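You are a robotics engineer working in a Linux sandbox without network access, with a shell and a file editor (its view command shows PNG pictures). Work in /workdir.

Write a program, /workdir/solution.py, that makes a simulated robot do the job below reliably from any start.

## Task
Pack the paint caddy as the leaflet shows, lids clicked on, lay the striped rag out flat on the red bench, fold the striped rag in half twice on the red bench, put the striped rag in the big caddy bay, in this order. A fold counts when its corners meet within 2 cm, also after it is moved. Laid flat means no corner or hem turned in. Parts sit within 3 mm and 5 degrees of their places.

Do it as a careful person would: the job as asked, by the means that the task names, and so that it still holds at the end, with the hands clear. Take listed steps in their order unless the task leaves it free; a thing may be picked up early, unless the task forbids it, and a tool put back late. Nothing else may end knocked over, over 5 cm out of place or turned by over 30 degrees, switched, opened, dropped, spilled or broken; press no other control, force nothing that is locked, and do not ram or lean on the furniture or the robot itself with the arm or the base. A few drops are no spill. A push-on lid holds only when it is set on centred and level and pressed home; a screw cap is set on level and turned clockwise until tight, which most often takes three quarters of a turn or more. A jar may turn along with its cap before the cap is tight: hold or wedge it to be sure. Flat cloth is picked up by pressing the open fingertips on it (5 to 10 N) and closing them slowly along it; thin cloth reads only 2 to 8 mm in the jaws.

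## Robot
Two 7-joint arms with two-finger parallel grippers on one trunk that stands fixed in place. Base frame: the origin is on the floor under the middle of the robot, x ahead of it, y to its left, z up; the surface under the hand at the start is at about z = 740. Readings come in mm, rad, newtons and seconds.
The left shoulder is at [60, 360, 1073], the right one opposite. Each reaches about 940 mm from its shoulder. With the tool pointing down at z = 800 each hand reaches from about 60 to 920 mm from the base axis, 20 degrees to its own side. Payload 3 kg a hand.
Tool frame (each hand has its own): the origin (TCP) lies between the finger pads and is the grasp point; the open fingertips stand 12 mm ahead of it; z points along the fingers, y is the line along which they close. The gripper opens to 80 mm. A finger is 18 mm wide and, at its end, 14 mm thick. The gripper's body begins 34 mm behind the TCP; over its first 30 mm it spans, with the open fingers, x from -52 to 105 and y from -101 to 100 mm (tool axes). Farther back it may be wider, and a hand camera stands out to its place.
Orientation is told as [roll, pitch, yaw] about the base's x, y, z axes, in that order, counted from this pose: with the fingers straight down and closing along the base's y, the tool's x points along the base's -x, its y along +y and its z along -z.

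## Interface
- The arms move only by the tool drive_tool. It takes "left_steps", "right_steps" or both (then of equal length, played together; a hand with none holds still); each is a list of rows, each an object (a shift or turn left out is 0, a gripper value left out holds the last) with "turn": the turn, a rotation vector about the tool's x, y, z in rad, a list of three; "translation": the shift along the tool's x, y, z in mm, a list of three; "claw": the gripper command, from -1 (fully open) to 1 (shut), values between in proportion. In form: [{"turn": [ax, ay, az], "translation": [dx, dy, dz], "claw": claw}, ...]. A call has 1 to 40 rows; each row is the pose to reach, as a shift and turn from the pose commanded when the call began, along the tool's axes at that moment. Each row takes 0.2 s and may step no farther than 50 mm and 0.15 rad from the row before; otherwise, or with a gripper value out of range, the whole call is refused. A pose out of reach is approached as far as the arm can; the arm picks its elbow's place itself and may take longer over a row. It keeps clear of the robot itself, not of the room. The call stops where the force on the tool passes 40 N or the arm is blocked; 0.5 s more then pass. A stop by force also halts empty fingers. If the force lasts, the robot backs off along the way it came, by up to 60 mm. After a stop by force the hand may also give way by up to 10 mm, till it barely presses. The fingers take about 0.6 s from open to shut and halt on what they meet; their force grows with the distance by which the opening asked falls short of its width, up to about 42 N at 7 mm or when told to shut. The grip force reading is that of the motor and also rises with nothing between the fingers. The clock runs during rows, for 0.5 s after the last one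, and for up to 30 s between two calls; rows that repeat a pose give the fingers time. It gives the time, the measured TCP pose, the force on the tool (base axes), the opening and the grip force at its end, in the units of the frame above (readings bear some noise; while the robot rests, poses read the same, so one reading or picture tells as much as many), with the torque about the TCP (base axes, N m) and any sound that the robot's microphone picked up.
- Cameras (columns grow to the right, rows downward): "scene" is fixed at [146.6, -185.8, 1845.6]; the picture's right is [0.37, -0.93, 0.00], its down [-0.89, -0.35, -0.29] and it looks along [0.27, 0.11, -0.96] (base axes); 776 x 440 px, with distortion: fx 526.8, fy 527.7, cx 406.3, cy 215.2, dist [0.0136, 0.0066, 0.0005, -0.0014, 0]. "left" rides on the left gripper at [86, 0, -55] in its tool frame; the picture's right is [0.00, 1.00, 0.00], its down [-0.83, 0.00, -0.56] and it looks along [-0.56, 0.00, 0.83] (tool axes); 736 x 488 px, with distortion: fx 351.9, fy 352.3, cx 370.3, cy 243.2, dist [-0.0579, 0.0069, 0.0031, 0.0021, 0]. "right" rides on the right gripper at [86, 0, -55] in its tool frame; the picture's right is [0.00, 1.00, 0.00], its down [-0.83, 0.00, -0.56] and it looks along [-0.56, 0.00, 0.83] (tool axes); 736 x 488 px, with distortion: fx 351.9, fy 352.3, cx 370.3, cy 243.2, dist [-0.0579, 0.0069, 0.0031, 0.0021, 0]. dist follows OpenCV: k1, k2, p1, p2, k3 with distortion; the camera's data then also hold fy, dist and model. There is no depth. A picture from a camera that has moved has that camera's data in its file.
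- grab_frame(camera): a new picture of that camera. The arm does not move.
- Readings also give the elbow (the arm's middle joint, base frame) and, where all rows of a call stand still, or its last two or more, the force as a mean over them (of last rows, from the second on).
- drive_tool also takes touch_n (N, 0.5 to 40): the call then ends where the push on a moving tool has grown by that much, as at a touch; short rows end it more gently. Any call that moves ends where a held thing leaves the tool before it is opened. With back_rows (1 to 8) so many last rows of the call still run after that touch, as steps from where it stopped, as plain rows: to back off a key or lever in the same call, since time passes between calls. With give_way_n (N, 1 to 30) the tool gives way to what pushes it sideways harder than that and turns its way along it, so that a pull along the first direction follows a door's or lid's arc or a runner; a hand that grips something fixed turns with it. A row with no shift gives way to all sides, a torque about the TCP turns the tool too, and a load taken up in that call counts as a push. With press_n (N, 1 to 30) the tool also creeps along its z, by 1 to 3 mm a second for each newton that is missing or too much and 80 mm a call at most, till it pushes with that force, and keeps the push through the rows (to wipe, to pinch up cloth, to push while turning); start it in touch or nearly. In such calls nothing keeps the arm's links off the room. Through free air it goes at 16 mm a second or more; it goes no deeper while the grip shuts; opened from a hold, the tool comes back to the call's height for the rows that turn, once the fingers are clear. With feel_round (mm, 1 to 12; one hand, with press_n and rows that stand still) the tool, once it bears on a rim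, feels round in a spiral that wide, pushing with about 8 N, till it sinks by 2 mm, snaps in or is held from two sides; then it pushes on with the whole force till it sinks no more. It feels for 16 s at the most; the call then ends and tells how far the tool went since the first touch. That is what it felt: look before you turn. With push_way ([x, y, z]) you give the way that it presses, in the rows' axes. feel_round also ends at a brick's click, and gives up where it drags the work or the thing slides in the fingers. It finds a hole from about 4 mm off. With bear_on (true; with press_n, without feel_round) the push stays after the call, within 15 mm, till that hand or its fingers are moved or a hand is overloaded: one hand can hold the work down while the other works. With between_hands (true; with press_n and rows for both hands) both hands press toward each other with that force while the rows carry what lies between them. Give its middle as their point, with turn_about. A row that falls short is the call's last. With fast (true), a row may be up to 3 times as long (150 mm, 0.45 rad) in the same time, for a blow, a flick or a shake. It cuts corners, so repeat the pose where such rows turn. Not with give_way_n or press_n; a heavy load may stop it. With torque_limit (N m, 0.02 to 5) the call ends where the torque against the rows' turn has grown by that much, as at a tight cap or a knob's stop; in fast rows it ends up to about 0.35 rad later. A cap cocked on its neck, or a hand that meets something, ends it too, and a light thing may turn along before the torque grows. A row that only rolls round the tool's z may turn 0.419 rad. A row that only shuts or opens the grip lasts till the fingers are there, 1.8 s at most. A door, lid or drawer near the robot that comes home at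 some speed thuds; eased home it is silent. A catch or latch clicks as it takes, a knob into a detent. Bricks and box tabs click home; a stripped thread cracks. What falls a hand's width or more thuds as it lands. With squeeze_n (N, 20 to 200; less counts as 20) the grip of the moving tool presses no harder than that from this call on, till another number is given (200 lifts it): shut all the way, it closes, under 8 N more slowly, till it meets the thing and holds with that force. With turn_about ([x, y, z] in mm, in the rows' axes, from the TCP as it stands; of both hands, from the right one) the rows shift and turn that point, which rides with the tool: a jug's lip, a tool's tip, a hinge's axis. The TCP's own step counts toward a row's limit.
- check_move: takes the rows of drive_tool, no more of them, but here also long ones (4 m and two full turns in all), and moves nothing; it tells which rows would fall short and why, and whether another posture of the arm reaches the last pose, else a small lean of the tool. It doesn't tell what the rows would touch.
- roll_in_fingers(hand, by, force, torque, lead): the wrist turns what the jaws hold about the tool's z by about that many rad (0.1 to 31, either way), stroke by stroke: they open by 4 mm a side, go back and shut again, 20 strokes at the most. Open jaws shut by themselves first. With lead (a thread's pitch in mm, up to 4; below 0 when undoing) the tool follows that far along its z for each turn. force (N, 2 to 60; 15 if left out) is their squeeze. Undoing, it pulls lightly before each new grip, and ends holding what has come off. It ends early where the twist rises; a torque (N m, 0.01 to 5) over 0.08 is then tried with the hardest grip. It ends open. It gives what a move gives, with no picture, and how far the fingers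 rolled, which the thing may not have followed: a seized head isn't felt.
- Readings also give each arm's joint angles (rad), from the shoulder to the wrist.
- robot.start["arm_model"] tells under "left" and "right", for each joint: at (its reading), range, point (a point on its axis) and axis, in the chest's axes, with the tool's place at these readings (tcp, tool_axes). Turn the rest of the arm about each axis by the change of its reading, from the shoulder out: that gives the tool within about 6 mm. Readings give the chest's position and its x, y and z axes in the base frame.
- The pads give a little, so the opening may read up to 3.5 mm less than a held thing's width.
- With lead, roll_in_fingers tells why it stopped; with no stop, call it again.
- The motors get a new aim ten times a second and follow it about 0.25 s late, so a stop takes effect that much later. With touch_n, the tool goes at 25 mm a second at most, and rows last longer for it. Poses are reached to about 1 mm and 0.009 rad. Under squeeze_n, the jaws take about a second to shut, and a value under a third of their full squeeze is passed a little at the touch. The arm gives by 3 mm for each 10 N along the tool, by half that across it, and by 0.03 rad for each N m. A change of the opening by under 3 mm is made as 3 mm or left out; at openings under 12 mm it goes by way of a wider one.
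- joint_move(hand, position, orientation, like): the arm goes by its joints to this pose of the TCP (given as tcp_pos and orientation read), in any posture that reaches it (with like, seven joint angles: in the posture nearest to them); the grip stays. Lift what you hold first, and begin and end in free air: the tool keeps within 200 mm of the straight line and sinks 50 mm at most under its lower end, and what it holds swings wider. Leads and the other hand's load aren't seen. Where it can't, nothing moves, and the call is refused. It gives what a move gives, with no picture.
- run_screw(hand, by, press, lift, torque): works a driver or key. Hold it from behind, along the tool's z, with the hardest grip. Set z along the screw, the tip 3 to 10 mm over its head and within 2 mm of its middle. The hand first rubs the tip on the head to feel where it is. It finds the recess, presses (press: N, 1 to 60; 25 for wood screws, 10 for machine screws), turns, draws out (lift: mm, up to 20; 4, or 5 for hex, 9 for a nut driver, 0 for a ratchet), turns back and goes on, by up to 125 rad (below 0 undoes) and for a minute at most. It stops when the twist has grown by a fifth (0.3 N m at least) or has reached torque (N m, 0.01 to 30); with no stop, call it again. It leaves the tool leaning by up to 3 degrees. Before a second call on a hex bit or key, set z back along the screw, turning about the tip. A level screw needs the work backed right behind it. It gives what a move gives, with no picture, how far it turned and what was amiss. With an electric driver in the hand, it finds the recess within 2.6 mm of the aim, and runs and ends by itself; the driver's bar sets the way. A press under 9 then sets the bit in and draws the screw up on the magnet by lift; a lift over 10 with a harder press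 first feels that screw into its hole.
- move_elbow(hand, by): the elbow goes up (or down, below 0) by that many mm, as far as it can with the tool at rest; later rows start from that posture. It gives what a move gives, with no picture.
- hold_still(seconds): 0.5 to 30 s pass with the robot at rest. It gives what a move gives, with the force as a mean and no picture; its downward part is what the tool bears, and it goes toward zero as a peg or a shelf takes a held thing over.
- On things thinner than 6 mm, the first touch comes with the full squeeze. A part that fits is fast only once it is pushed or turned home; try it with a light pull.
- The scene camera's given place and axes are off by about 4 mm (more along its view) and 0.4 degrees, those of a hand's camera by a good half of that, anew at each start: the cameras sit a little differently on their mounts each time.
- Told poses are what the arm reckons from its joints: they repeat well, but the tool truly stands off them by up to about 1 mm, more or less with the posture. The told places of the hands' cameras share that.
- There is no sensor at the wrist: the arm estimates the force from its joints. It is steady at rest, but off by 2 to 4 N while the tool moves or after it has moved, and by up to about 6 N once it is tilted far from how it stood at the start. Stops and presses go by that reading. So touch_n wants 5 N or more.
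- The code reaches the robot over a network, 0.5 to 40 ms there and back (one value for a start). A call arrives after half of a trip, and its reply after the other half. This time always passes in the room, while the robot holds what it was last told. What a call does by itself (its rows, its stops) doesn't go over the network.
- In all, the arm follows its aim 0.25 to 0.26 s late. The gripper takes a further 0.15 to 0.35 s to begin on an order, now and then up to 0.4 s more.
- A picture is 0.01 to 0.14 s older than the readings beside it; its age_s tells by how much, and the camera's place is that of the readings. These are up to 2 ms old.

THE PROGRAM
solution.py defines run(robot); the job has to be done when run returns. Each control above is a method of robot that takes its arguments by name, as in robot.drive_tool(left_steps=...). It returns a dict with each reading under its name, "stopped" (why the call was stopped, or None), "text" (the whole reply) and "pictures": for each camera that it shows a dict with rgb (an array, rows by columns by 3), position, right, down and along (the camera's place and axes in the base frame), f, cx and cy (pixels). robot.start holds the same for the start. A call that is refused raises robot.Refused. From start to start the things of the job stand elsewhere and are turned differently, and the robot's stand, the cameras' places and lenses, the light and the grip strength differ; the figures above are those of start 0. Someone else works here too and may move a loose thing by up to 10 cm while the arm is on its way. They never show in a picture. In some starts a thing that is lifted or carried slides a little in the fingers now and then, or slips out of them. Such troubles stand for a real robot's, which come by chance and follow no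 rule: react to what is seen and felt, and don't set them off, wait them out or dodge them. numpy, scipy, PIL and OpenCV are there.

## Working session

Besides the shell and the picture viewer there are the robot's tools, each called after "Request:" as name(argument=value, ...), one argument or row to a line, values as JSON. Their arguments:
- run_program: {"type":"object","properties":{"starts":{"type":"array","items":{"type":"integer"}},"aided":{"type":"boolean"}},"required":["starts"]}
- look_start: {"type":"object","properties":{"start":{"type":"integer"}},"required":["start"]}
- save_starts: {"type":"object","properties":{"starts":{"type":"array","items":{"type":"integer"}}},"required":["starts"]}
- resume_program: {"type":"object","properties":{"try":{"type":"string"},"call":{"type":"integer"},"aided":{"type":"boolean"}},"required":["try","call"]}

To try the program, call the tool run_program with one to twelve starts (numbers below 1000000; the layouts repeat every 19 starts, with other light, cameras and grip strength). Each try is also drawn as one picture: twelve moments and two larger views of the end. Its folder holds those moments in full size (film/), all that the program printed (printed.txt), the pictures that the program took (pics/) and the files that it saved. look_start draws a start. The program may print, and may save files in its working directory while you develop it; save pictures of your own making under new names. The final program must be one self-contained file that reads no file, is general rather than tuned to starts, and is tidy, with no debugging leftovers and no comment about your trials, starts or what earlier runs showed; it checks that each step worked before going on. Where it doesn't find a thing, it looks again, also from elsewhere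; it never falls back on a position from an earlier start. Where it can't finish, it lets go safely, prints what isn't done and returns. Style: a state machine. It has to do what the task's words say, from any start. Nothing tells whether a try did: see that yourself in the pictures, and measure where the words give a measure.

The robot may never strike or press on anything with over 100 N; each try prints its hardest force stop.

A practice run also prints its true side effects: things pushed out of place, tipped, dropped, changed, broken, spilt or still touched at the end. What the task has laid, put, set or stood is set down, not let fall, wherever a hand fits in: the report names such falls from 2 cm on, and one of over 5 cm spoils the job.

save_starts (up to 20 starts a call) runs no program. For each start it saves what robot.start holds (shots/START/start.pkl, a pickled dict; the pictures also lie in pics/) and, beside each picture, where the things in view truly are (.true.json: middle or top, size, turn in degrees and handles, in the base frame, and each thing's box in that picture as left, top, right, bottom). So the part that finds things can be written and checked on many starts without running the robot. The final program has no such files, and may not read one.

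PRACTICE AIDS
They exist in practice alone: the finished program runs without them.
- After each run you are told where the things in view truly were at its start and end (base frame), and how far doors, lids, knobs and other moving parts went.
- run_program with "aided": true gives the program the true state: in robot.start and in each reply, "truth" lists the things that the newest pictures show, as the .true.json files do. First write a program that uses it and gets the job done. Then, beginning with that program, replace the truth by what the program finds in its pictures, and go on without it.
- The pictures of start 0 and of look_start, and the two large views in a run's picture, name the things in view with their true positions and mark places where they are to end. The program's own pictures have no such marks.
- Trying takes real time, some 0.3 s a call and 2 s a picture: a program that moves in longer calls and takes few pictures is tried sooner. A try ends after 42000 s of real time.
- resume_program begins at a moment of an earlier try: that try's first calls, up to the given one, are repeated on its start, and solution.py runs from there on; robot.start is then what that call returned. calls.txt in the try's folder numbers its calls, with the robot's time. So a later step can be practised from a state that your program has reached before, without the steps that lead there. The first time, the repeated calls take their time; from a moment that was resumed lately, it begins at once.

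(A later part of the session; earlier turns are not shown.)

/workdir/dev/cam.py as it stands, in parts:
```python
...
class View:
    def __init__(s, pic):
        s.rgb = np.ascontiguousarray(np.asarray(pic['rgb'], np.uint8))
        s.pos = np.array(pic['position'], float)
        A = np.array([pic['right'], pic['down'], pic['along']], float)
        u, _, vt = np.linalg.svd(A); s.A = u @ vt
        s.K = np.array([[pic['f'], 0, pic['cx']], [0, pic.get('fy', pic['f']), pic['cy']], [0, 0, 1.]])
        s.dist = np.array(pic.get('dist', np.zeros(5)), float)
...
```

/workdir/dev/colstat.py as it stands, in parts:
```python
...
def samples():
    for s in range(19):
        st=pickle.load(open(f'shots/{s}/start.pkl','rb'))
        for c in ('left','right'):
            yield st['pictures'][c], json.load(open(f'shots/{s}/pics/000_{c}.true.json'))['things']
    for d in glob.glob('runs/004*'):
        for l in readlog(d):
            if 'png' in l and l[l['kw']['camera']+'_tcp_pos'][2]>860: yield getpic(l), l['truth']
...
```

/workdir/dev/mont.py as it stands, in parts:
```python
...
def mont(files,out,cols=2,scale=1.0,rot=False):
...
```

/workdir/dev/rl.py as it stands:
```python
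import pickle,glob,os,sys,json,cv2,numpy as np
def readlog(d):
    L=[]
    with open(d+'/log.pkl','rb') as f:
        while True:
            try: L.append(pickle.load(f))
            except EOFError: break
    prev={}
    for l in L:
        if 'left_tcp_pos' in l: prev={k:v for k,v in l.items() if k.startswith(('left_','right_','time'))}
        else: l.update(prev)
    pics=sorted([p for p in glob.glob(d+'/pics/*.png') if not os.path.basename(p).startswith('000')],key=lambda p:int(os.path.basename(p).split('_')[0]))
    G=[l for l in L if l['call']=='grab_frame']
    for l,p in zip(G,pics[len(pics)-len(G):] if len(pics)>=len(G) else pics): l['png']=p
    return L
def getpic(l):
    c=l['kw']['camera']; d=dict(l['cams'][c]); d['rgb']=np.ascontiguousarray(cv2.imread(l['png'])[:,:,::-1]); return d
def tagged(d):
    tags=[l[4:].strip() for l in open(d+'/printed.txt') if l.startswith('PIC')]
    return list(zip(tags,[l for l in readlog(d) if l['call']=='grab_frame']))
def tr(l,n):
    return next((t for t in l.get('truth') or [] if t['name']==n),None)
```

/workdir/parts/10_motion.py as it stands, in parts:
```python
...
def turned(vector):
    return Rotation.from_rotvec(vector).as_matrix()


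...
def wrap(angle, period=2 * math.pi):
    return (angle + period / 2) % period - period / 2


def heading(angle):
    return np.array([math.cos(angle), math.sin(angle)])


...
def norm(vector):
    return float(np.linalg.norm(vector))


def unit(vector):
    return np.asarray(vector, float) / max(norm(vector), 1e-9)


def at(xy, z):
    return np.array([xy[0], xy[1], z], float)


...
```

View /workdir/view/a.jpg

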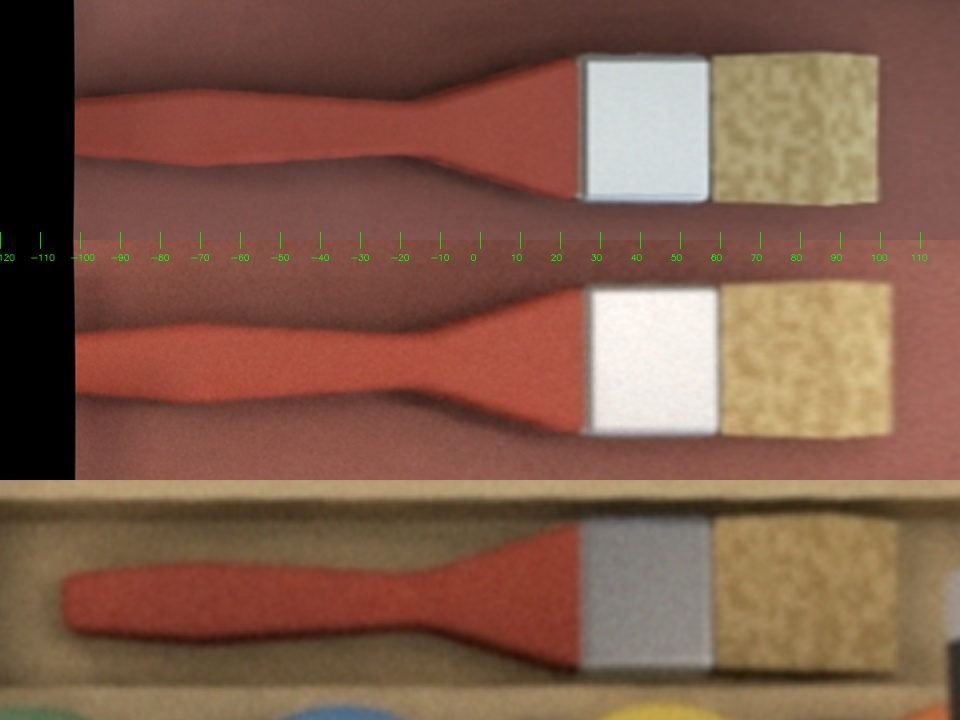

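```bash
cd /workdir
cat > parts/20_sight.py <<'E'


# ---------------------------------------------------------------- pictures

BENCH_Z = 740.0
UNKNOWN, BENCH, RED, WOOD, WHITE, ORANGE, YELLOW, BLUE, GREEN, HIDDEN = range(10)
PAINTS = {"green": GREEN, "blue": BLUE, "yellow": YELLOW, "orange": ORANGE}
CAMERA_PLACE = np.array([86.0, 0.0, -55.0])
CAMERA_AXES = np.array([[0, 1, 0], [-0.8266, 0, -0.5628], [-0.5628, 0, 0.8266]])


def votes(good, bad=-1.0):
    """Score for each class of pixel: 1 for the good ones, 0 where nothing can be seen."""
    table = np.full(HIDDEN + 1, bad, np.float32)
    table[list(good)] = 1.0
    table[HIDDEN] = 0.0
    return table


class View:
    """A picture of a hand's camera with its geometry, each pixel classed by its colour."""

    def __init__(self, picture, opening, mount):
        self.rgb = np.ascontiguousarray(picture["rgb"], np.uint8)
        self.smooth = cv2.GaussianBlur(self.rgb.astype(np.float32) / 255, (0, 0), 0.8)
        u, _, vt = np.linalg.svd(np.array([picture[k] for k in ("right", "down", "along")], float))
        self.told = np.array(picture["position"], float), u @ vt
        self.lens = np.array([[picture["f"], 0, picture["cx"]],
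                              [0, picture.get("fy", picture["f"]), picture["cy"]], [0, 0, 1.0]])
        self.distortion = np.array(picture.get("dist", np.zeros(5)), float)
        self.remount(mount)
        self.classes = self._classify()
        self._hide_fingers(opening)

    def remount(self, mount):
        """Correct the told pose by a shift and a turn of the camera on its mount."""
        place, axes = self.told
        self.place = place + mount[:3] @ axes
        self.axes = turned(mount[3:]) @ axes

    def _classify(self):
        hue, saturation, value = cv2.split(cv2.cvtColor(self.smooth, cv2.COLOR_RGB2HSV))
        hue = (hue + 60) % 360 - 60
        reddish = (hue > -25) & (hue < 15) & (saturation > 0.2)
        bench_hue, bench_saturation = 9.0, 0.43
        if reddish.mean() > 0.08:
            bench_hue, bench_saturation = np.median(hue[reddish]), np.median(saturation[reddish])
        warm = np.clip(bench_hue + 5.5, 12.5, 17.0)
        classes = np.full(hue.shape, UNKNOWN, np.uint8)
        classes[(hue > -25) & (hue <= warm + 3)] = BENCH
        classes[(hue > -25) & (hue <= warm) & (saturation > min(bench_saturation + 0.1, 0.56))] = RED
        classes[(hue > 26) & (hue < 62)] = WOOD
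        classes[(hue > warm) & (hue < 29) & (saturation > 0.4)] = ORANGE
        classes[(hue > 38) & (hue < 68) & (saturation > np.clip(0.47 - 0.012 * (hue - 42), 0.33, 1))] = YELLOW
        classes[saturation < 0.2] = WHITE
        classes[(hue >= 68) & (hue < 170) & (saturation > 0.13)] = GREEN
        classes[(hue > 190) & (hue < 245) & (saturation > 0.2)] = BLUE
        classes[value < 0.09] = UNKNOWN
        return classes

    def _hide_fingers(self, opening):
        pad = [(-2, 14), (16, 14), (16, -10), (-2, -10)]
        shank = [(3, -8), (16, 14), (29, -34), (29, -45), (8, -45)]
        for side in (-1, 1):
            for outline in (pad, shank):
                points = np.array([(x, side * (opening / 2 + y), z) for y, z in outline for x in (-12, 12)])
                pixels = self._pixels((points - CAMERA_PLACE) @ CAMERA_AXES.T)
                hull = cv2.convexHull(pixels.round().astype(np.int32))
                cv2.fillConvexPoly(self.classes, hull, HIDDEN)
                cv2.polylines(self.classes, [hull], True, HIDDEN, 10)

    def _pixels(self, local):
        depth = np.maximum(local[..., 2], 1e-3)
        x, y = np.clip(local[..., 0] / depth, -2, 2), np.clip(local[..., 1] / depth, -2, 2)
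        k1, k2, p1, p2, k3 = self.distortion
        r2 = x * x + y * y
        gain = 1 + r2 * (k1 + r2 * (k2 + r2 * k3))
        bent = np.stack([x * gain + 2 * p1 * x * y + p2 * (r2 + 2 * x * x),
                         y * gain + 2 * p2 * x * y + p1 * (r2 + 2 * y * y)], -1)
        bent[r2 > 2.6] = 9.0
        return bent * np.diag(self.lens)[:2] + self.lens[:2, 2]

    def project(self, points):
        return self._pixels((np.asarray(points, float) - self.place) @ self.axes.T)

    def rays(self, pixels):
        pixels = np.asarray(pixels, float).reshape(-1, 1, 2)
        flat = cv2.undistortPoints(pixels, self.lens, self.distortion).reshape(-1, 2)
        return np.column_stack([flat, np.ones(len(flat))]) @ self.axes

    def onto(self, pixels, z):
        """Where the rays of these pixels pass the height z."""
        rays = self.rays(pixels)
        return self.place + rays * ((z - self.place[2]) / rays[:, 2])[:, None]

    def classes_at(self, points):
        column, row = np.moveaxis(self.project(points).round().astype(int), -1, 0)
        rows, columns = self.classes.shape
        inside = (column >= 0) & (column < columns) & (row >= 0) & (row < rows)
        found = self.classes[row.clip(0, rows - 1), column.clip(0, columns - 1)]
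        return np.where(inside, found, HIDDEN).astype(np.uint8)

    def colours_at(self, points):
        """Colours at a two-dimensional array of points."""
        return cv2.remap(self.smooth, self.project(points).astype(np.float32), None, cv2.INTER_LINEAR)


class Grid:
    """Square cells over the bench; the first index runs along x, the second along y."""

    def __init__(self, middle, reach, cell):
        self.cell = cell
        self.half = int(math.ceil(reach / cell))
        self.origin = np.asarray(middle, float)[:2] - self.half * cell
        self.xy = self.origin + cell * np.moveaxis(np.indices((2 * self.half + 1,) * 2), 0, -1)

    def level(self, z):
        return np.dstack([self.xy, np.full(self.xy.shape[:2], float(z))])

    def read(self, cells, xy):
        index = np.round((np.asarray(xy)[..., :2] - self.origin) / self.cell).astype(int)
        index = index.clip(0, 2 * self.half)
        return cells[index[..., 0], index[..., 1]]


def placed(pose, points):
    """Points of a thing's own frame in the base frame, for its pose (x, y, yaw)."""
    points = np.array(points, float)
    cos, sin = heading(pose[2])
    points[..., :2] = points[..., :2] @ np.array([[cos, sin], [-sin, cos]]) + pose[:2]
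    return points


def within(pose, points):
    """Points of the base frame in the frame of a thing at this pose (x, y, yaw)."""
    points = np.array(points, float)
    points[..., :2] -= pose[:2]
    return placed(np.array([0.0, 0.0, -pose[2]]), points)


def patch(x0, x1, y0, y1, nx, ny):
    return np.array([(x, y) for x in np.linspace(x0, x1, nx) for y in np.linspace(y0, y1, ny)])


def border(half_x, half_y, count):
    return np.vstack([patch(-half_x, half_x, -half_y, half_y, *n) for n in ((count, 2), (2, count))])


def match_pattern(view, pattern, z, middle, reach, yaws, cell):
    """Best pose (x, y, yaw) of a flat pattern of (points, votes, weight), and its score up to 1."""
    margin = int(max(np.linalg.norm(points, axis=1).max() for points, _, _ in pattern) / cell) + 2
    grid = Grid(middle, reach + margin * cell, cell)
    seen = view.classes_at(grid.level(z))
    size = len(seen) - 2 * margin
    whole = sum(weight for _, _, weight in pattern)
    layers = [table[seen] * np.float32(weight / whole / len(points)) for points, table, weight in pattern]
    best = None, -1e9
    for yaw in yaws:
        total = np.zeros((size, size), np.float32)
        for (points, _, _), layer in zip(pattern, layers):
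            for i, j in np.round(placed(np.array([0, 0, yaw]), points) / cell).astype(int) + margin:
                total += layer[i:i + size, j:j + size]
        total = cv2.GaussianBlur(total, (0, 0), 0.7)
        i, j = np.unravel_index(total.argmax(), total.shape)
        if total[i, j] > best[1]:
            best = np.array([*grid.xy[i + margin, j + margin], yaw]), float(total[i, j])
    return best


def find_pattern(view, pattern, z, middle, reach):
    """Search for a flat pattern at any turn, first coarsely, then finely."""
    pose, _ = match_pattern(view, pattern, z, middle, reach, np.radians(np.arange(-180, 180, 4)), 4.0)
    return match_pattern(view, pattern, z, pose, 8, pose[2] + np.radians(np.arange(-4, 4.1, 0.5)), 1.0)


def climb(score, start, steps, rounds):
    """Maximise a score by pattern search, halving the steps each round."""
    best, top = np.array(start, float), score(np.array(start, float))
    steps = np.array(steps, float)
    for _ in range(rounds):
        for _ in range(12):
            before = top
            for step in steps:
                for trial in (best + step, best - step):
                    value = score(trial)
                    if value > top:
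                        best, top = trial, value
                        break
            if top == before:
                break
        steps /= 2
    return best, top


# ---------------------------------------------------------------- caddy and brush
# The caddy's frame: x runs along the holes toward the orange one, y toward the big bay.

CADDY_HALF = np.array([142.0, 167.0])
CADDY_TOP, CADDY_FLOOR, SLOT_FLOOR = BENCH_Z + 36, BENCH_Z + 6, BENCH_Z + 20
HOLES = {"green": (-102.0, -75.0), "blue": (-34.0, -75.0), "yellow": (34.0, -75.0), "orange": (102.0, -75.0)}
SLOT_MIDDLE = np.array([0.0, -138.0])
BAY_MIDDLE, BAY_HALF = np.array([0.0, 69.0]), np.array([136.0, 92.0])
NOT_WOOD = votes((BENCH, RED, WHITE, BLUE, UNKNOWN))
CADDY_PATTERN = [(patch(x - 19, x + 19, -42, -32, 5, 2), votes([PAINTS[paint]]), 1.0)
                 for paint, (x, _) in HOLES.items()]
CADDY_PATTERN += [(border(139, 164, 12), votes([WOOD]), 3.0), (border(147, 172, 12), NOT_WOOD, 1.5),
                  (patch(-68, 68, -40, -28, 3, 2), votes([WOOD]), 1.0)]

# The brush's frame: x runs toward the bristles.
BRUSH_THICK = 16.0
BRUSH_SIDE = np.array([(-104, 7.0), (-70, 9.7), (-18, 6.8), (25, 18.5), (104, 19.0)])


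def along_brush(x0, x1, count, offset):
    xs = np.linspace(x0, x1, count)
    ys = np.interp(xs, *BRUSH_SIDE.T) + offset
    return np.vstack([np.column_stack([xs, ys]), np.column_stack([xs, -ys])])


BRUSH_PATTERN = [(along_brush(-100, 22, 16, -3), votes([RED]), 3.0),
                 (along_brush(-100, 10, 10, 6), votes((BENCH, WOOD, WHITE, UNKNOWN)), 1.0),
                 (patch(28, 55, -16, 16, 4, 4), votes([WHITE]), 2.0),
                 (patch(62, 98, -16, 16, 4, 4), votes((WOOD, YELLOW)), 2.0),
                 (along_brush(28, 56, 3, 4), votes((BENCH, RED, WOOD, ORANGE, UNKNOWN)), 0.5)]


def edge_line(start, end, z, gap):
    """Rows of (x, y, z, normal x, normal y) along a straight edge."""
    start, end = np.array(start, float), np.array(end, float)
    count = max(int(norm(end - start) / gap), 1)
    along = unit(end - start)
    return [(*(start + (end - start) * (k + 0.5) / count), z, along[1], -along[0]) for k in range(count)]


def edge_box(x0, x1, y0, y1, z, gap):
    corners = [(x0, y0), (x1, y0), (x1, y1), (x0, y1)]
    return [row for k in range(4) for row in edge_line(corners[k - 1], corners[k], z, gap)]


def caddy_edges():
    rows = edge_box(-142, 142, -167, 167, CADDY_TOP, 9) + edge_box(-136, 136, -23, 161, CADDY_TOP, 12)
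    rows += edge_box(-136, 136, -161, -115, CADDY_TOP, 12)
    for x, y in HOLES.values():
        rows += edge_box(x - 22, x + 22, -44.5, -29.5, CADDY_TOP, 5)
        rows += [(*((x, y) + 27.2 * heading(a)), CADDY_TOP, *heading(a)) for a in np.arange(24) * math.pi / 12]
    return np.array(rows)


def brush_edges():
    """Edges of the brush, their heights counted from its middle."""
    rows = edge_line((25, -15), (25, 15), 6.5, 2.5) + edge_line((58, -15), (58, 15), 8.0, 2.5)
    for side in (np.array([1, 1]), np.array([1, -1])):
        for start, end in zip(BRUSH_SIDE, BRUSH_SIDE[1:]):
            rows += edge_line(start * side, end * side, 5.0, 6)
    return np.array(rows)


CADDY_EDGES, BRUSH_EDGES = caddy_edges(), brush_edges()


def trace_edges(view, pose, edges, reach, blockers=()):
    """The model's edge points that show in a picture, and the pixels where they show."""
    points = placed(pose, edges[:, :3])
    normals = placed(np.array([0, 0, pose[2]]), np.column_stack([edges[:, 3:], np.zeros(len(edges))]))
    offsets = np.linspace(-reach, reach, 25)
    lines = points[:, None] + normals[:, None] * offsets[:, None]
    usable = (view.classes_at(lines) != HIDDEN).all(axis=1)
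    for thing in blockers:
        usable &= ~thing.covers(view.place, points - view.place, 4.0)
    colours = np.log(view.colours_at(lines) + 0.03)
    slope = np.linalg.norm(ndimage.gaussian_filter1d(colours, 1.2, axis=1, order=1, mode="nearest"), axis=2)
    peak = slope.argmax(axis=1)
    index, middle = np.arange(len(edges)), peak.clip(1, len(offsets) - 2)
    before, top, after = (slope[index, middle + k] for k in (-1, 0, 1))
    usable &= (peak > 2) & (peak < len(offsets) - 3) & (top / (offsets[1] - offsets[0]) > 0.05)
    fine = middle + 0.5 * (after - before) / np.maximum(2 * top - before - after, 1e-6)
    shift = np.interp(fine, np.arange(len(offsets)), offsets)
    return edges[usable], view.project(points + normals * shift[:, None])[usable]


def edge_errors(view, pose, edges, pixels):
    if not len(edges):
        return np.zeros(0)
    seen = within(pose, view.onto(pixels, edges[:, 2]))
    return ((seen[:, :2] - edges[:, :2]) * edges[:, 3:]).sum(axis=1)


def fit_edges(view, pose, edges, blockers=()):
    """Refine a pose (x, y, yaw) on edges; also tells how many points bear it out along x and y."""
    start = pose
    for reach in (3.5, 2.5):
        found, pixels = trace_edges(view, pose, edges, reach, blockers)
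        pose = least_squares(
            lambda p: np.concatenate([edge_errors(view, p, found, pixels), (p - start) * (0.1, 0.1, 10)]),
            pose, loss="soft_l1" if reach > 3 else "cauchy", f_scale=0.4, x_scale=(1, 1, 0.01)).x
    agreeing = found[abs(edge_errors(view, pose, found, pixels)) < 0.8]
    return pose, (agreeing[:, 3:] ** 2).sum(axis=0), len(agreeing) / max(len(found), 1)


def calibrate(views, pose):
    """How a camera truly sits on its mount, and the caddy's pose, from several views of the caddy."""
    def errors(values):
        parts = [values[3:6] / 4, values[6:] / 0.01]
        for view, (found, pixels) in zip(views, traces):
            view.remount(values[3:])
            parts.append(edge_errors(view, values[:3], found, pixels))
        return np.concatenate(parts)

    values = np.concatenate([pose, np.zeros(6)])
    yaws = pose[2] + np.radians(np.arange(-2, 2.1, 0.5))
    guesses = [match_pattern(view, CADDY_PATTERN, CADDY_TOP, pose, 14, yaws, 1.0)[0] for view in views]
    guesses = [fit_edges(view, guess, CADDY_EDGES)[0] for view, guess in zip(views, guesses)]
    for reach, loss in ((3.5, "soft_l1"), (3.0, "cauchy"), (2.5, "cauchy")):
        traces = [trace_edges(view, guess, CADDY_EDGES, reach) for view, guess in zip(views, guesses)]
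        values = least_squares(errors, values, loss=loss, f_scale=0.4,
                               x_scale=(1, 1, 0.01, 1, 1, 1, 0.005, 0.005, 0.005)).x
        left = errors(values)[6:]
        guesses = [values[:3]] * len(views)
    return values[3:], values[:3], float(np.mean(abs(left) < 0.8)) if len(left) > 200 else 0.0


# ---------------------------------------------------------------- pots and lids

SIZES = {"pot": (26.0, 62.0), "lid": (29.0, 15.0)}
BLANK, PAINTED, PLAIN, RING = range(4)


class Thing:
    """A pot, lid or brush: its middle, and its axes as columns (z is up when it stands)."""

    def __init__(self, kind, paint, middle, axes=np.eye(3)):
        self.kind, self.paint = kind, paint
        self.middle, self.axes = np.array(middle, float), axes

    @property
    def name(self):
        return self.kind, self.paint

    @property
    def tilt(self):
        return math.acos(np.clip(self.axes[2, 2], -1, 1))

    def moved(self, shift, turn=np.zeros(3)):
        return Thing(self.kind, self.paint, self.middle + shift, turned(turn) @ self.axes)

    def carried(self, place, axes):
        """The thing, given in a tool's frame, in the base frame."""
        return Thing(self.kind, self.paint, place + axes @ self.middle, axes @ self.axes)

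    def held(self, place, axes):
        """The thing in the frame of a tool at this pose."""
        return self.carried(-axes.T @ place, axes.T)

    def _pierce(self, eye, rays, radius):
        """Heights along the axis at which rays enter and leave a tube, and which of them meet it."""
        eye, rays = (eye - self.middle) @ self.axes, rays @ self.axes
        a = rays[:, 0] ** 2 + rays[:, 1] ** 2 + 1e-9
        b = rays[:, :2] @ eye[:2]
        room = b * b - a * (eye[:2] @ eye[:2] - radius ** 2)
        root = np.sqrt(np.maximum(room, 0))
        return eye[2] + rays[:, 2] * (-b - root) / a, eye[2] + rays[:, 2] * (-b + root) / a, room > 0

    def covers(self, eye, rays, grown=0.0):
        radius, height = SIZES[self.kind]
        enter, leave, met = self._pierce(eye, rays, radius + grown)
        half = height / 2 + grown
        return met & (np.minimum(enter, leave) < half) & (np.maximum(enter, leave) > -half)

    def render(self, eye, rays):
        """What each ray should show: paint, the pot's plain white, or the ring just around."""
        parts = np.where(self.covers(eye, rays, 3.0), RING, BLANK)
        body = self.covers(eye, rays)
        parts[body] = PAINTED
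        if self.kind == "pot":
            radius, height = SIZES["pot"]
            enter = self._pierce(eye, rays, radius)[0] + height / 2
            parts[body & (enter > 47)] = PLAIN
            parts[body & (enter < 10)] = BLANK
            enter, leave, met = self._pierce(eye, rays, radius - 2.5)
            mouth = met & (enter > height / 2) & (leave < height / 2)
            parts[mouth] = np.where(leave[mouth] < height / 2 - 7, PAINTED, BLANK)
        return parts

    def outline(self):
        """Points over its top and rims, to keep clear of."""
        if self.kind == "brush":
            local = [(x, y, BRUSH_THICK / 2) for x, y in along_brush(-104, 104, 18, 0)]
        else:
            radius, height = SIZES[self.kind]
            local = [(*(r * heading(a)), z) for a in np.arange(20) * math.pi / 10
                     for r, z in ((radius, height / 2), (radius / 2, height / 2), (radius, 0), (radius, -height / 2))]
        return self.middle + np.array(local) @ self.axes.T


class Likeness:
    """Compares a pot or lid at trial poses with the pixels around a place in some pictures."""

    def __init__(self, views, thing, reach, grain):
        self.paint = PAINTS[thing.paint]
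        self.table = np.stack([np.zeros(HIDDEN + 1), votes([self.paint]), votes([WHITE]),
                               -0.5 * votes([self.paint], 0.0)])
        self.samples = []
        for view in views:
            sight = unit(thing.middle - view.place)
            across = unit(np.cross(sight, view.axes[1]))
            offsets = Grid((0, 0), reach, grain).xy.reshape(-1, 2)
            offsets = offsets[np.linalg.norm(offsets, axis=1) <= reach]
            points = thing.middle + offsets @ np.array([across, np.cross(sight, across)])
            self.samples.append((view.place, points - view.place, view.classes_at(points)))

    def score(self, thing):
        return sum(self.table[thing.render(eye, rays), seen].sum() for eye, rays, seen in self.samples)

    def fit(self, thing, steps, rounds):
        """The best pose that steps of (shift, turn) lead to, and its score."""
        change, score = climb(lambda c: self.score(thing.moved(c[:3], c[3:])), np.zeros(6), steps, rounds)
        return thing.moved(change[:3], change[3:]), score

    def quality(self, thing):
        """From 0 to 1: how surely the pictures show this thing at this pose."""
        parts = np.concatenate([thing.render(eye, rays) for eye, rays, _ in self.samples])
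        seen = np.concatenate([seen for _, _, seen in self.samples])
        around = np.concatenate([thing.covers(eye, rays, 9.0) & ~thing.covers(eye, rays, 4.0)
                                 for eye, rays, _ in self.samples])

        def share(where, wanted):
            shown = seen[where & (seen != HIDDEN)]
            return float(np.mean(shown == wanted)) if len(shown) > 0.45 * where.sum() else 0.0

        quality = share(parts == PAINTED, self.paint) - max(share(around, self.paint) - 0.25, 0.0)
        if thing.kind == "pot":
            return min(quality, 0.5 + share(parts == PLAIN, WHITE))
        return quality - 2 * share(parts == PAINTED, WHITE)


def shifts(step, *directions):
    return [np.concatenate([step * np.asarray(d, float), np.zeros(3)]) for d in directions]


def turns(step, *directions):
    return [np.concatenate([np.zeros(3), step * np.asarray(d, float)]) for d in directions]


LEVEL = np.eye(3)[:2]


def paint_spots(view, paint, z, middle, reach):
    """Places at the height z where a picture shows a blob of this paint, the likeliest first."""
    grid = Grid(middle, reach + 60, 4.0)
    seen = view.classes_at(grid.level(z))
    mask = (seen == PAINTS[paint]).astype(np.float32)
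    blob = cv2.GaussianBlur(mask, (0, 0), 4) - cv2.GaussianBlur(mask, (0, 0), 12)
    ground = cv2.GaussianBlur(np.isin(seen, (BENCH, RED, WOOD)).astype(np.float32), (0, 0), 12)
    peaks = (blob > 0.22) & (blob == ndimage.maximum_filter(blob, 9)) & (ground > 0.15)
    peaks &= np.linalg.norm(grid.xy - middle[:2], axis=2) < reach
    return grid.xy[peaks][np.argsort(-(blob + 0.5 * ground)[peaks])][:5]
E
cat > dev/evalsight.py <<'E'
import sys,time; sys.path.insert(0,'dev')
from rl import *
exec(open('parts/10_motion.py').read()+open('parts/20_sight.py').read())
np.set_printoptions(precision=2,suppress=True,linewidth=200)
import collections
St=collections.defaultdict(list)
def V(l,m=np.zeros(6)):
    c=l['kw']['camera']; return View(getpic(l),l[c+'_gripper_width'],m if c=='right' else np.zeros(6))
for d in sorted(glob.glob('runs/004*')):
    T=tagged(d); l=T[1][1]; v=V(l); t0=time.time()
    pose,sc=find_pattern(v,CADDY_PATTERN,CADDY_TOP,(550,-300),300); C=np.array(tr(l,'paint caddy')['centre'])
    t1=time.time()
    m,p2,q=calibrate([v]+[V(l) for g,l in T if g=='calib'],pose)
    print(d,'coarse',pose[:2]-C[:2],round(sc,2),'cal',p2[:2]-C[:2],round(math.degrees(p2[2]),2),round(q,2),'mount',m[:3],np.degrees(m[3:]),'t',round(t1-t0,2),round(time.time()-t1,2))
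    for k,(g,l) in enumerate(T):
        w=g.split(); hand=l['kw']['camera']
        if w[0] in('survey',) or g in('hover brush','final'):
            t=tr(l,'sash brush'); v=V(l,m); z=t['centre'][2]
            p,sc=find_pattern(v,BRUSH_PATTERN,z+6,(550,-100) if k<2 else t['centre'],400 if k<2 else 100)
            p2,n,q=fit_edges(v,p,BRUSH_EDGES+[0,0,z,0,0]); tp=np.array([*t['centre'][:2],math.radians(t['yaw']+90)])
            St['brush '+w[0]+hand].append([*within(tp,p[:2]),math.degrees(wrap(p[2]-tp[2])),sc,*within(tp,p2[:2]),math.degrees(wrap(p2[2]-tp[2])),q])
        if w[0]=='survey' and hand=='left':
            for paint in PAINTS:
                for kind,tn in (('pot','sample pot'),('lid','pot lid')):
                    t=tr(l,paint+' '+tn); got=False
                    if not t: continue
                    for xy in paint_spots(v,paint,BENCH_Z+SIZES[kind][1]*.7,np.array([550,100]),650):
                        th=Thing(kind,paint,at(xy,BENCH_Z+SIZES[kind][1]/2)); L=Likeness([v],th,65,2.0)
                        th,_=L.fit(th,shifts(8,*LEVEL),3); e=th.middle-t['centre']
                        St[f'survey {kind} '+('true' if norm(e)<15 else 'false')].append([*e[:2],L.quality(th)] if norm(e)<15 else [L.quality(th)]); got|=norm(e)<15
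                    if not got: print('  missed',paint,kind,t['centre'])
        if len(w)==4:
            t=tr(l,' '.join(w[1:])); kind='pot' if w[2]=='sample' else 'lid'
            if not t or t['tilt']>3 or norm(np.array(t['centre'][:2])-l[hand+'_tcp_pos'][:2])>30: continue
            v=V(l,m); th=Thing(kind,w[1],np.array(t['centre'])+[2,-2,0]); L=Likeness([v],th,52,1.0)
            if w[0]=='held': th,_=L.fit(th,shifts(2,*np.eye(3),v.axes[2])+turns(.05,[0,1,0]),4)
            else: th,_=L.fit(th,shifts(2,*LEVEL),4)
            St[f'{w[0]} {kind} {hand}'].append([*(th.middle-t['centre']),math.degrees(th.axes[0,2]),L.quality(th)])
            c=tr(l,'paint caddy')
            if w[0] in('held','after') and hand=='right' and c:
                tp=np.array([*c['centre'][:2],math.radians(c['yaw']+90)])
                bl=[Thing('pot' if 'sample' in x['name'] else 'lid','blue',x['centre']) for x in l['truth'] if 'pot' in x['name']]
                p,n,q=fit_edges(v,tp+[1,-1,0],CADDY_EDGES,bl); h=HOLES[w[1]]
                St['caddy '+w[0]+kind].append([*(placed(p,h)-placed(tp,h)),*n,q])
                for off in ([9,0,0],[0,12,0],[30,30,.1]):
                    p,n,q=fit_edges(v,tp+off,CADDY_EDGES,bl); St['caddy off '+str(off)].append([*n,q])
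for k in sorted(St):
    a=np.array(St[k]); print(f'{k:22s}{len(a):3d} min',a.min(0),'med',np.median(a,0),'max',a.max(0))
E
time python3 dev/evalsight.py
```

```text
Traceback (most recent call last):
  File "/workdir/dev/evalsight.py", line 11, in <module>
    pose,sc=find_pattern(v,CADDY_PATTERN,CADDY_TOP,(550,-300),300); C=np.array(tr(l,'paint caddy')['centre'])
                                                                               ~~~~~~~~~~~~~~~~~~~^^^^^^^^^^
TypeError: 'NoneType' object is not subscriptable

real	0m0.710s
user	0m0.647s
sys	0m0.138s
```

```bash
cd /workdir && python3 - <<'E'
s=open('dev/rl.py').read()
s=s.replace("    prev={}\n","""    prev={}; known={}
    for l in L[::-1]: known.update({t['name']:t for t in l.get('truth') or []})
    for l in L:
        l['fresh']=[t['name'] for t in l.get('truth') or []]
        known.update({t['name']:t for t in l.get('truth') or []}); l['truth']=list(known.values())
""",1)
open('dev/rl.py','w').write(s)
E
time python3 dev/evalsight.py
```

```text
runs/004_start19 coarse [-1. -1.] 0.92 cal [0.01 0.78] -0.07 0.79 mount [1.22 1.75 4.29] [-0.24 -0.06  0.02] t 0.13 0.45
runs/004_start21 coarse [2. 0.] 0.94 cal [-0.56 -1.57] -0.13 0.75 mount [-1.48 -1.83 -3.05] [-0.08  0.   -0.17] t 0.1 0.32
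runs/004_start28 coarse [-1. -1.] 0.82 cal [-0.49 -0.77] 0.06 0.79 mount [-1.86 -1.72  5.03] [ 0.24 -0.09  0.08] t 0.1 0.32
runs/004_start31 coarse [ 0. -1.] 0.91 cal [-0.24 -0.36] 0.28 0.84 mount [-0.57  0.11 -1.04] [-0.1 -0.2  0. ] t 0.1 0.29
runs/004_start34 coarse [-1.  3.] 0.84 cal [0.3  0.72] -0.11 0.86 mount [-1.11 -0.02  0.51] [0.11 0.07 0.18] t 0.1 0.31
runs/004_start35 coarse [-1. -2.] 0.86 cal [ 1.11 -0.38] 0.03 0.76 mount [1.32 2.97 2.43] [-0.2  -0.03  0.16] t 0.1 0.31
after lid right        19 min [-3.75 -1.75  0.    0.    0.83] med [-2.5  -0.75  0.    0.    0.97] max [2.25 1.   0.   0.   1.  ]
after pot right        21 min [-1.25 -3.    0.    0.    0.12] med [ 0.25 -1.    0.    0.    0.34] max [5.5  0.75 0.   0.   0.89]
around lid left         8 min [-0.25 -3.    0.    0.   -0.1 ] med [ 0.75 -0.88  0.    0.    0.18] max [3.5  1.5  0.   0.   0.42]
around lid right       22 min [-1.5  -3.25  0.    0.   -0.33] med [ 0.5  -0.62  0.    0.    0.35] max [2.25 1.75 0.   0.   0.95]
around pot left        14 min [-0.5  -3.    0.    0.    0.63] med [2.12 0.   0.   0.   0.7 ] max [4.25 2.   0.   0.   0.94]
around pot right       24 min [-0.5  -3.25  0.    0.    0.62] med [ 1.62 -0.5   0.    0.    0.7 ] max [4.25 1.   0.   0.   0.98]
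brush finalright        6 min [-1.03 -1.98 -1.    0.83 -1.96 -2.24 -1.39  0.67] med [ 0.   -0.5  -1.    0.9  -1.05 -1.   -0.72  0.77] max [ 1.    1.    0.    0.98 -0.64  0.71 -0.11  0.82]
brush hoverright        6 min [-1.07 -3.16 -0.5   0.81 -0.2  -2.79 -0.27  0.89] med [ 0.98 -0.57  0.    0.99  2.02 -0.43  0.23  0.91] max [1.99 0.22 1.   1.   3.09 0.58 0.57 0.97]
brush surveyleft        6 min [-1.72 -2.7  -1.5   0.68 -1.23 -2.25 -1.35  0.58] med [-0.41  0.55 -0.5   0.94 -0.51 -0.16 -0.65  0.75] max [4.11 4.13 1.   0.99 2.95 1.54 0.99 0.79]
brush surveyright       6 min [-2.06 -4.08 -0.5   0.8  -1.31 -1.78 -0.42  0.48] med [ 0.16 -1.54  0.5   0.95 -0.32 -0.91  0.38  0.62] max [ 0.89  0.75  2.    0.99  0.49 -0.22  2.51  0.66]
caddy afterlid         19 min [-1.15 -1.75 22.   50.    0.81] med [-0.17 -0.3  44.   94.    0.92] max [  1.04   1.39  61.   129.98   0.99]
caddy afterpot         21 min [-1.47 -1.87 25.   60.    0.78] med [ -0.34  -0.32  57.63 114.87   0.93] max [  1.71   1.11  99.95 174.3    1.  ]
caddy heldlid          22 min [-1.04 -2.09  0.    0.    0.  ] med [ 0.15 -0.07 20.   48.5   0.88] max [ 2.73  1.23 38.   74.3   0.99]
caddy heldpot          23 min [-0.78 -2.17  0.    0.    0.  ] med [ 0.37 -0.51 26.   51.    0.92] max [ 1.63  1.35 39.62 81.8   1.  ]
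caddy off [0, 12, 0]   85 min [0. 0. 0.] med [25.75 19.25  0.69] max [65.98 49.88  0.93]
caddy off [30, 30, 0.1] 85 min [0. 0. 0.] med [6.37 8.68 0.52] max [20.93 23.88  1.  ]
caddy off [9, 0, 0]    85 min [0. 0. 0.] med [ 8.   61.    0.87] max [ 26.02 148.92   0.99]
held lid left           8 min [  7.7   -2.6  -23.87  15.21   0.86] med [  9.13  -1.25 -21.69  22.31   0.92] max [ 11.5    1.   -15.09  27.47   0.95]
held lid right         22 min [ -1.2   -3.   -21.93  -6.08   0.52] med [ 0.36 -0.63 -1.34  0.    0.9 ] max [ 7.46  0.75  0.83 24.92  0.97]
held pot left          14 min [ -3.77  -2.75 -22.84   0.     0.65] med [ 2.36 -0.38 -0.3  10.33  0.73] max [15.18  1.25  9.17 19.65  0.97]
held pot right         23 min [-0.25 -2.75 -3.38  0.    0.64] med [ 2.   -0.5  -0.99  0.72  0.85] max [ 4.58  1.25  0.   12.78  0.99]
hover lid left          8 min [-0.5  -2.75  0.    0.    0.92] med [ 0.75 -1.    0.    0.    0.94] max [2.5  1.25 0.   0.   1.  ]
hover lid right        20 min [-0.75 -2.5   0.    0.    0.88] med [ 0.5  -0.5   0.    0.    0.95] max [2.25 2.   0.   0.   1.  ]
hover pot left         15 min [-1.25 -6.75  0.    0.    0.86] med [0.25 0.   0.   0.   0.95] max [4.75 2.   0.   0.   0.99]
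hover pot right        25 min [-1.   -3.5   0.    0.    0.48] med [ 0.25 -0.5   0.    0.    0.89] max [2.   1.5  0.   0.   0.99]
seated lid right       21 min [-14.5  -16.     0.     0.     0.25] med [-7.25  1.    0.    0.    0.9 ] max [24.    6.    0.    0.    0.95]
seated pot right       23 min [-0.75 -3.75  0.    0.    0.21] med [ 1.   -0.5   0.    0.    0.63] max [4.25 1.   0.   0.   0.75]
survey lid false       58 min [-0.06] med [0.38] max [0.95]
survey lid true        24 min [-2.   -3.    0.78] med [0.   0.   0.93] max [4. 2. 1.]
survey pot false       55 min [0.] med [0.5] max [0.61]
survey pot true        25 min [-2.  -2.   0.7] med [0.   0.   0.85] max [5.   2.   0.94]
touch lid right        21 min [-12.25  -4.     0.     0.     0.49] med [-1.75  0.25  0.    0.    0.9 ] max [4.5  5.   0.   0.   0.99]
real	0m21.806s
user	0m21.518s
sys	0m1.606s
```

```bash
cd /workdir && cat > dev/lib.py <<'E'
import sys,time,collections; sys.path.insert(0,'/workdir/dev')
from rl import *; from mont import mont
for _f in sorted(glob.glob('/workdir/parts/*.py')): exec(compile(open(_f).read(),_f,'exec'))
np.set_printoptions(precision=2,suppress=True,linewidth=200)
PAL=np.array([(0,0,0),(90,90,150),(0,0,255),(120,170,200),(255,255,255),(0,128,255),(0,255,255),(255,80,0),(0,200,0),(90,90,90)],np.uint8)
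def V(l,m=np.zeros(6)):
    c=l['kw']['camera']; return View(getpic(l),l[c+'_gripper_width'],m if c=='right' else np.zeros(6))
E
python3 - <<'E'
import sys; sys.path.insert(0,'dev')
from lib import *
ims=[]
for s,g in ((19,'after yellow sample pot'),(28,'held blue sample pot'),(21,'around green pot lid'),(35,'after orange sample pot')):
    l=[l for t,l in tagged(f'runs/004_start{s}') if t==g][-1]; v=V(l)
    ims+=[v.rgb[:,:,::-1].copy(),PAL[v.classes]]
mont(ims,'view/a.jpg',4,0.5,True)
# calibration with focal scale
for d in sorted(glob.glob('runs/004*')):
    T=tagged(d); views=[V(T[1][1])]+[V(l) for g,l in T if g=='calib']; C=np.array(tr(T[1][1],'paint caddy')['centre'])
    m,p,q=calibrate(views,np.array([C[0],C[1],0.]))
    traces=[trace_edges(v,p,CADDY_EDGES,2.5) for v in views]; K=views[0].lens.copy()
    def err(x):
        o=[]
        for v,(f,px) in zip(views,traces):
            v.remount(x[3:9]); v.lens=K.copy(); v.lens[0,0]*=1+x[9]; v.lens[1,1]*=1+x[9]; v.lens[:2,2]+=x[10:12]; o.append(edge_errors(v,x[:3],f,px))
        return np.concatenate(o+[x[10:12]/3])
    r=least_squares(err,np.r_[p,m,0,0,0],loss='cauchy',f_scale=.4,x_scale='jac'); e=err(r.x)[:-2]
    print(d,r.x[:2]-C[:2],r.x[3:6],np.degrees(r.x[6:9]),round(r.x[9]*100,2),r.x[10:],round(q,2),np.mean(abs(e)<.8).round(2),[np.round(fit_edges(v,r.x[:3],CADDY_EDGES)[0][:2]-C[:2],1).tolist() for v in views])
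E
```

```text
runs/004_start19 [-0.05  0.81] [1.82 2.13 2.78] [-0.09 -0.18  0.08] 0.52 [1.54 1.38] 0.79 0.81 [[-0.1, 0.8], [-0.0, 0.8], [-0.0, 0.8], [-0.2, 0.8]]
runs/004_start21 [-0.68 -1.58] [-1.67 -2.04 -4.67] [ 0.09  0.02 -0.15] 0.55 [-0.32  0.89] 0.75 0.76 [[-0.5, -1.8], [-0.9, -1.6], [-0.7, -1.4], [-0.5, -1.6]]
runs/004_start28 [-0.61 -0.72] [-1.82 -1.22  4.6 ] [ 0.44 -0.18  0.25] 0.11 [0.59 1.87] 0.79 0.78 [[-0.7, -0.8], [-0.6, -0.7], [-0.6, -0.7], [-0.7, -0.7]]
runs/004_start31 [-0.08 -0.43] [-0.31 -0.59 -1.03] [-0.22 -0.28 -0.14] 0.05 [ 0.86 -1.64] 0.84 0.84 [[-0.2, -0.4], [-0.1, -0.3], [-0.0, -0.4], [0.1, -0.7]]
runs/004_start34 [0.21 0.74] [-1.1   0.05 -0.77] [0.19 0.03 0.26] 0.43 [0.21 0.56] 0.86 0.87 [[0.2, 0.7], [0.2, 0.8], [0.3, 0.8], [0.1, 0.6]]
runs/004_start35 [ 1.09 -0.31] [1.79 2.9  3.03] [-0.33 -0.26  0.28] -0.11 [ 2.08 -1.  ] 0.76 0.77 [[0.2, 0.1], [1.2, -0.5], [1.0, -0.5], [1.1, -0.1]]
```

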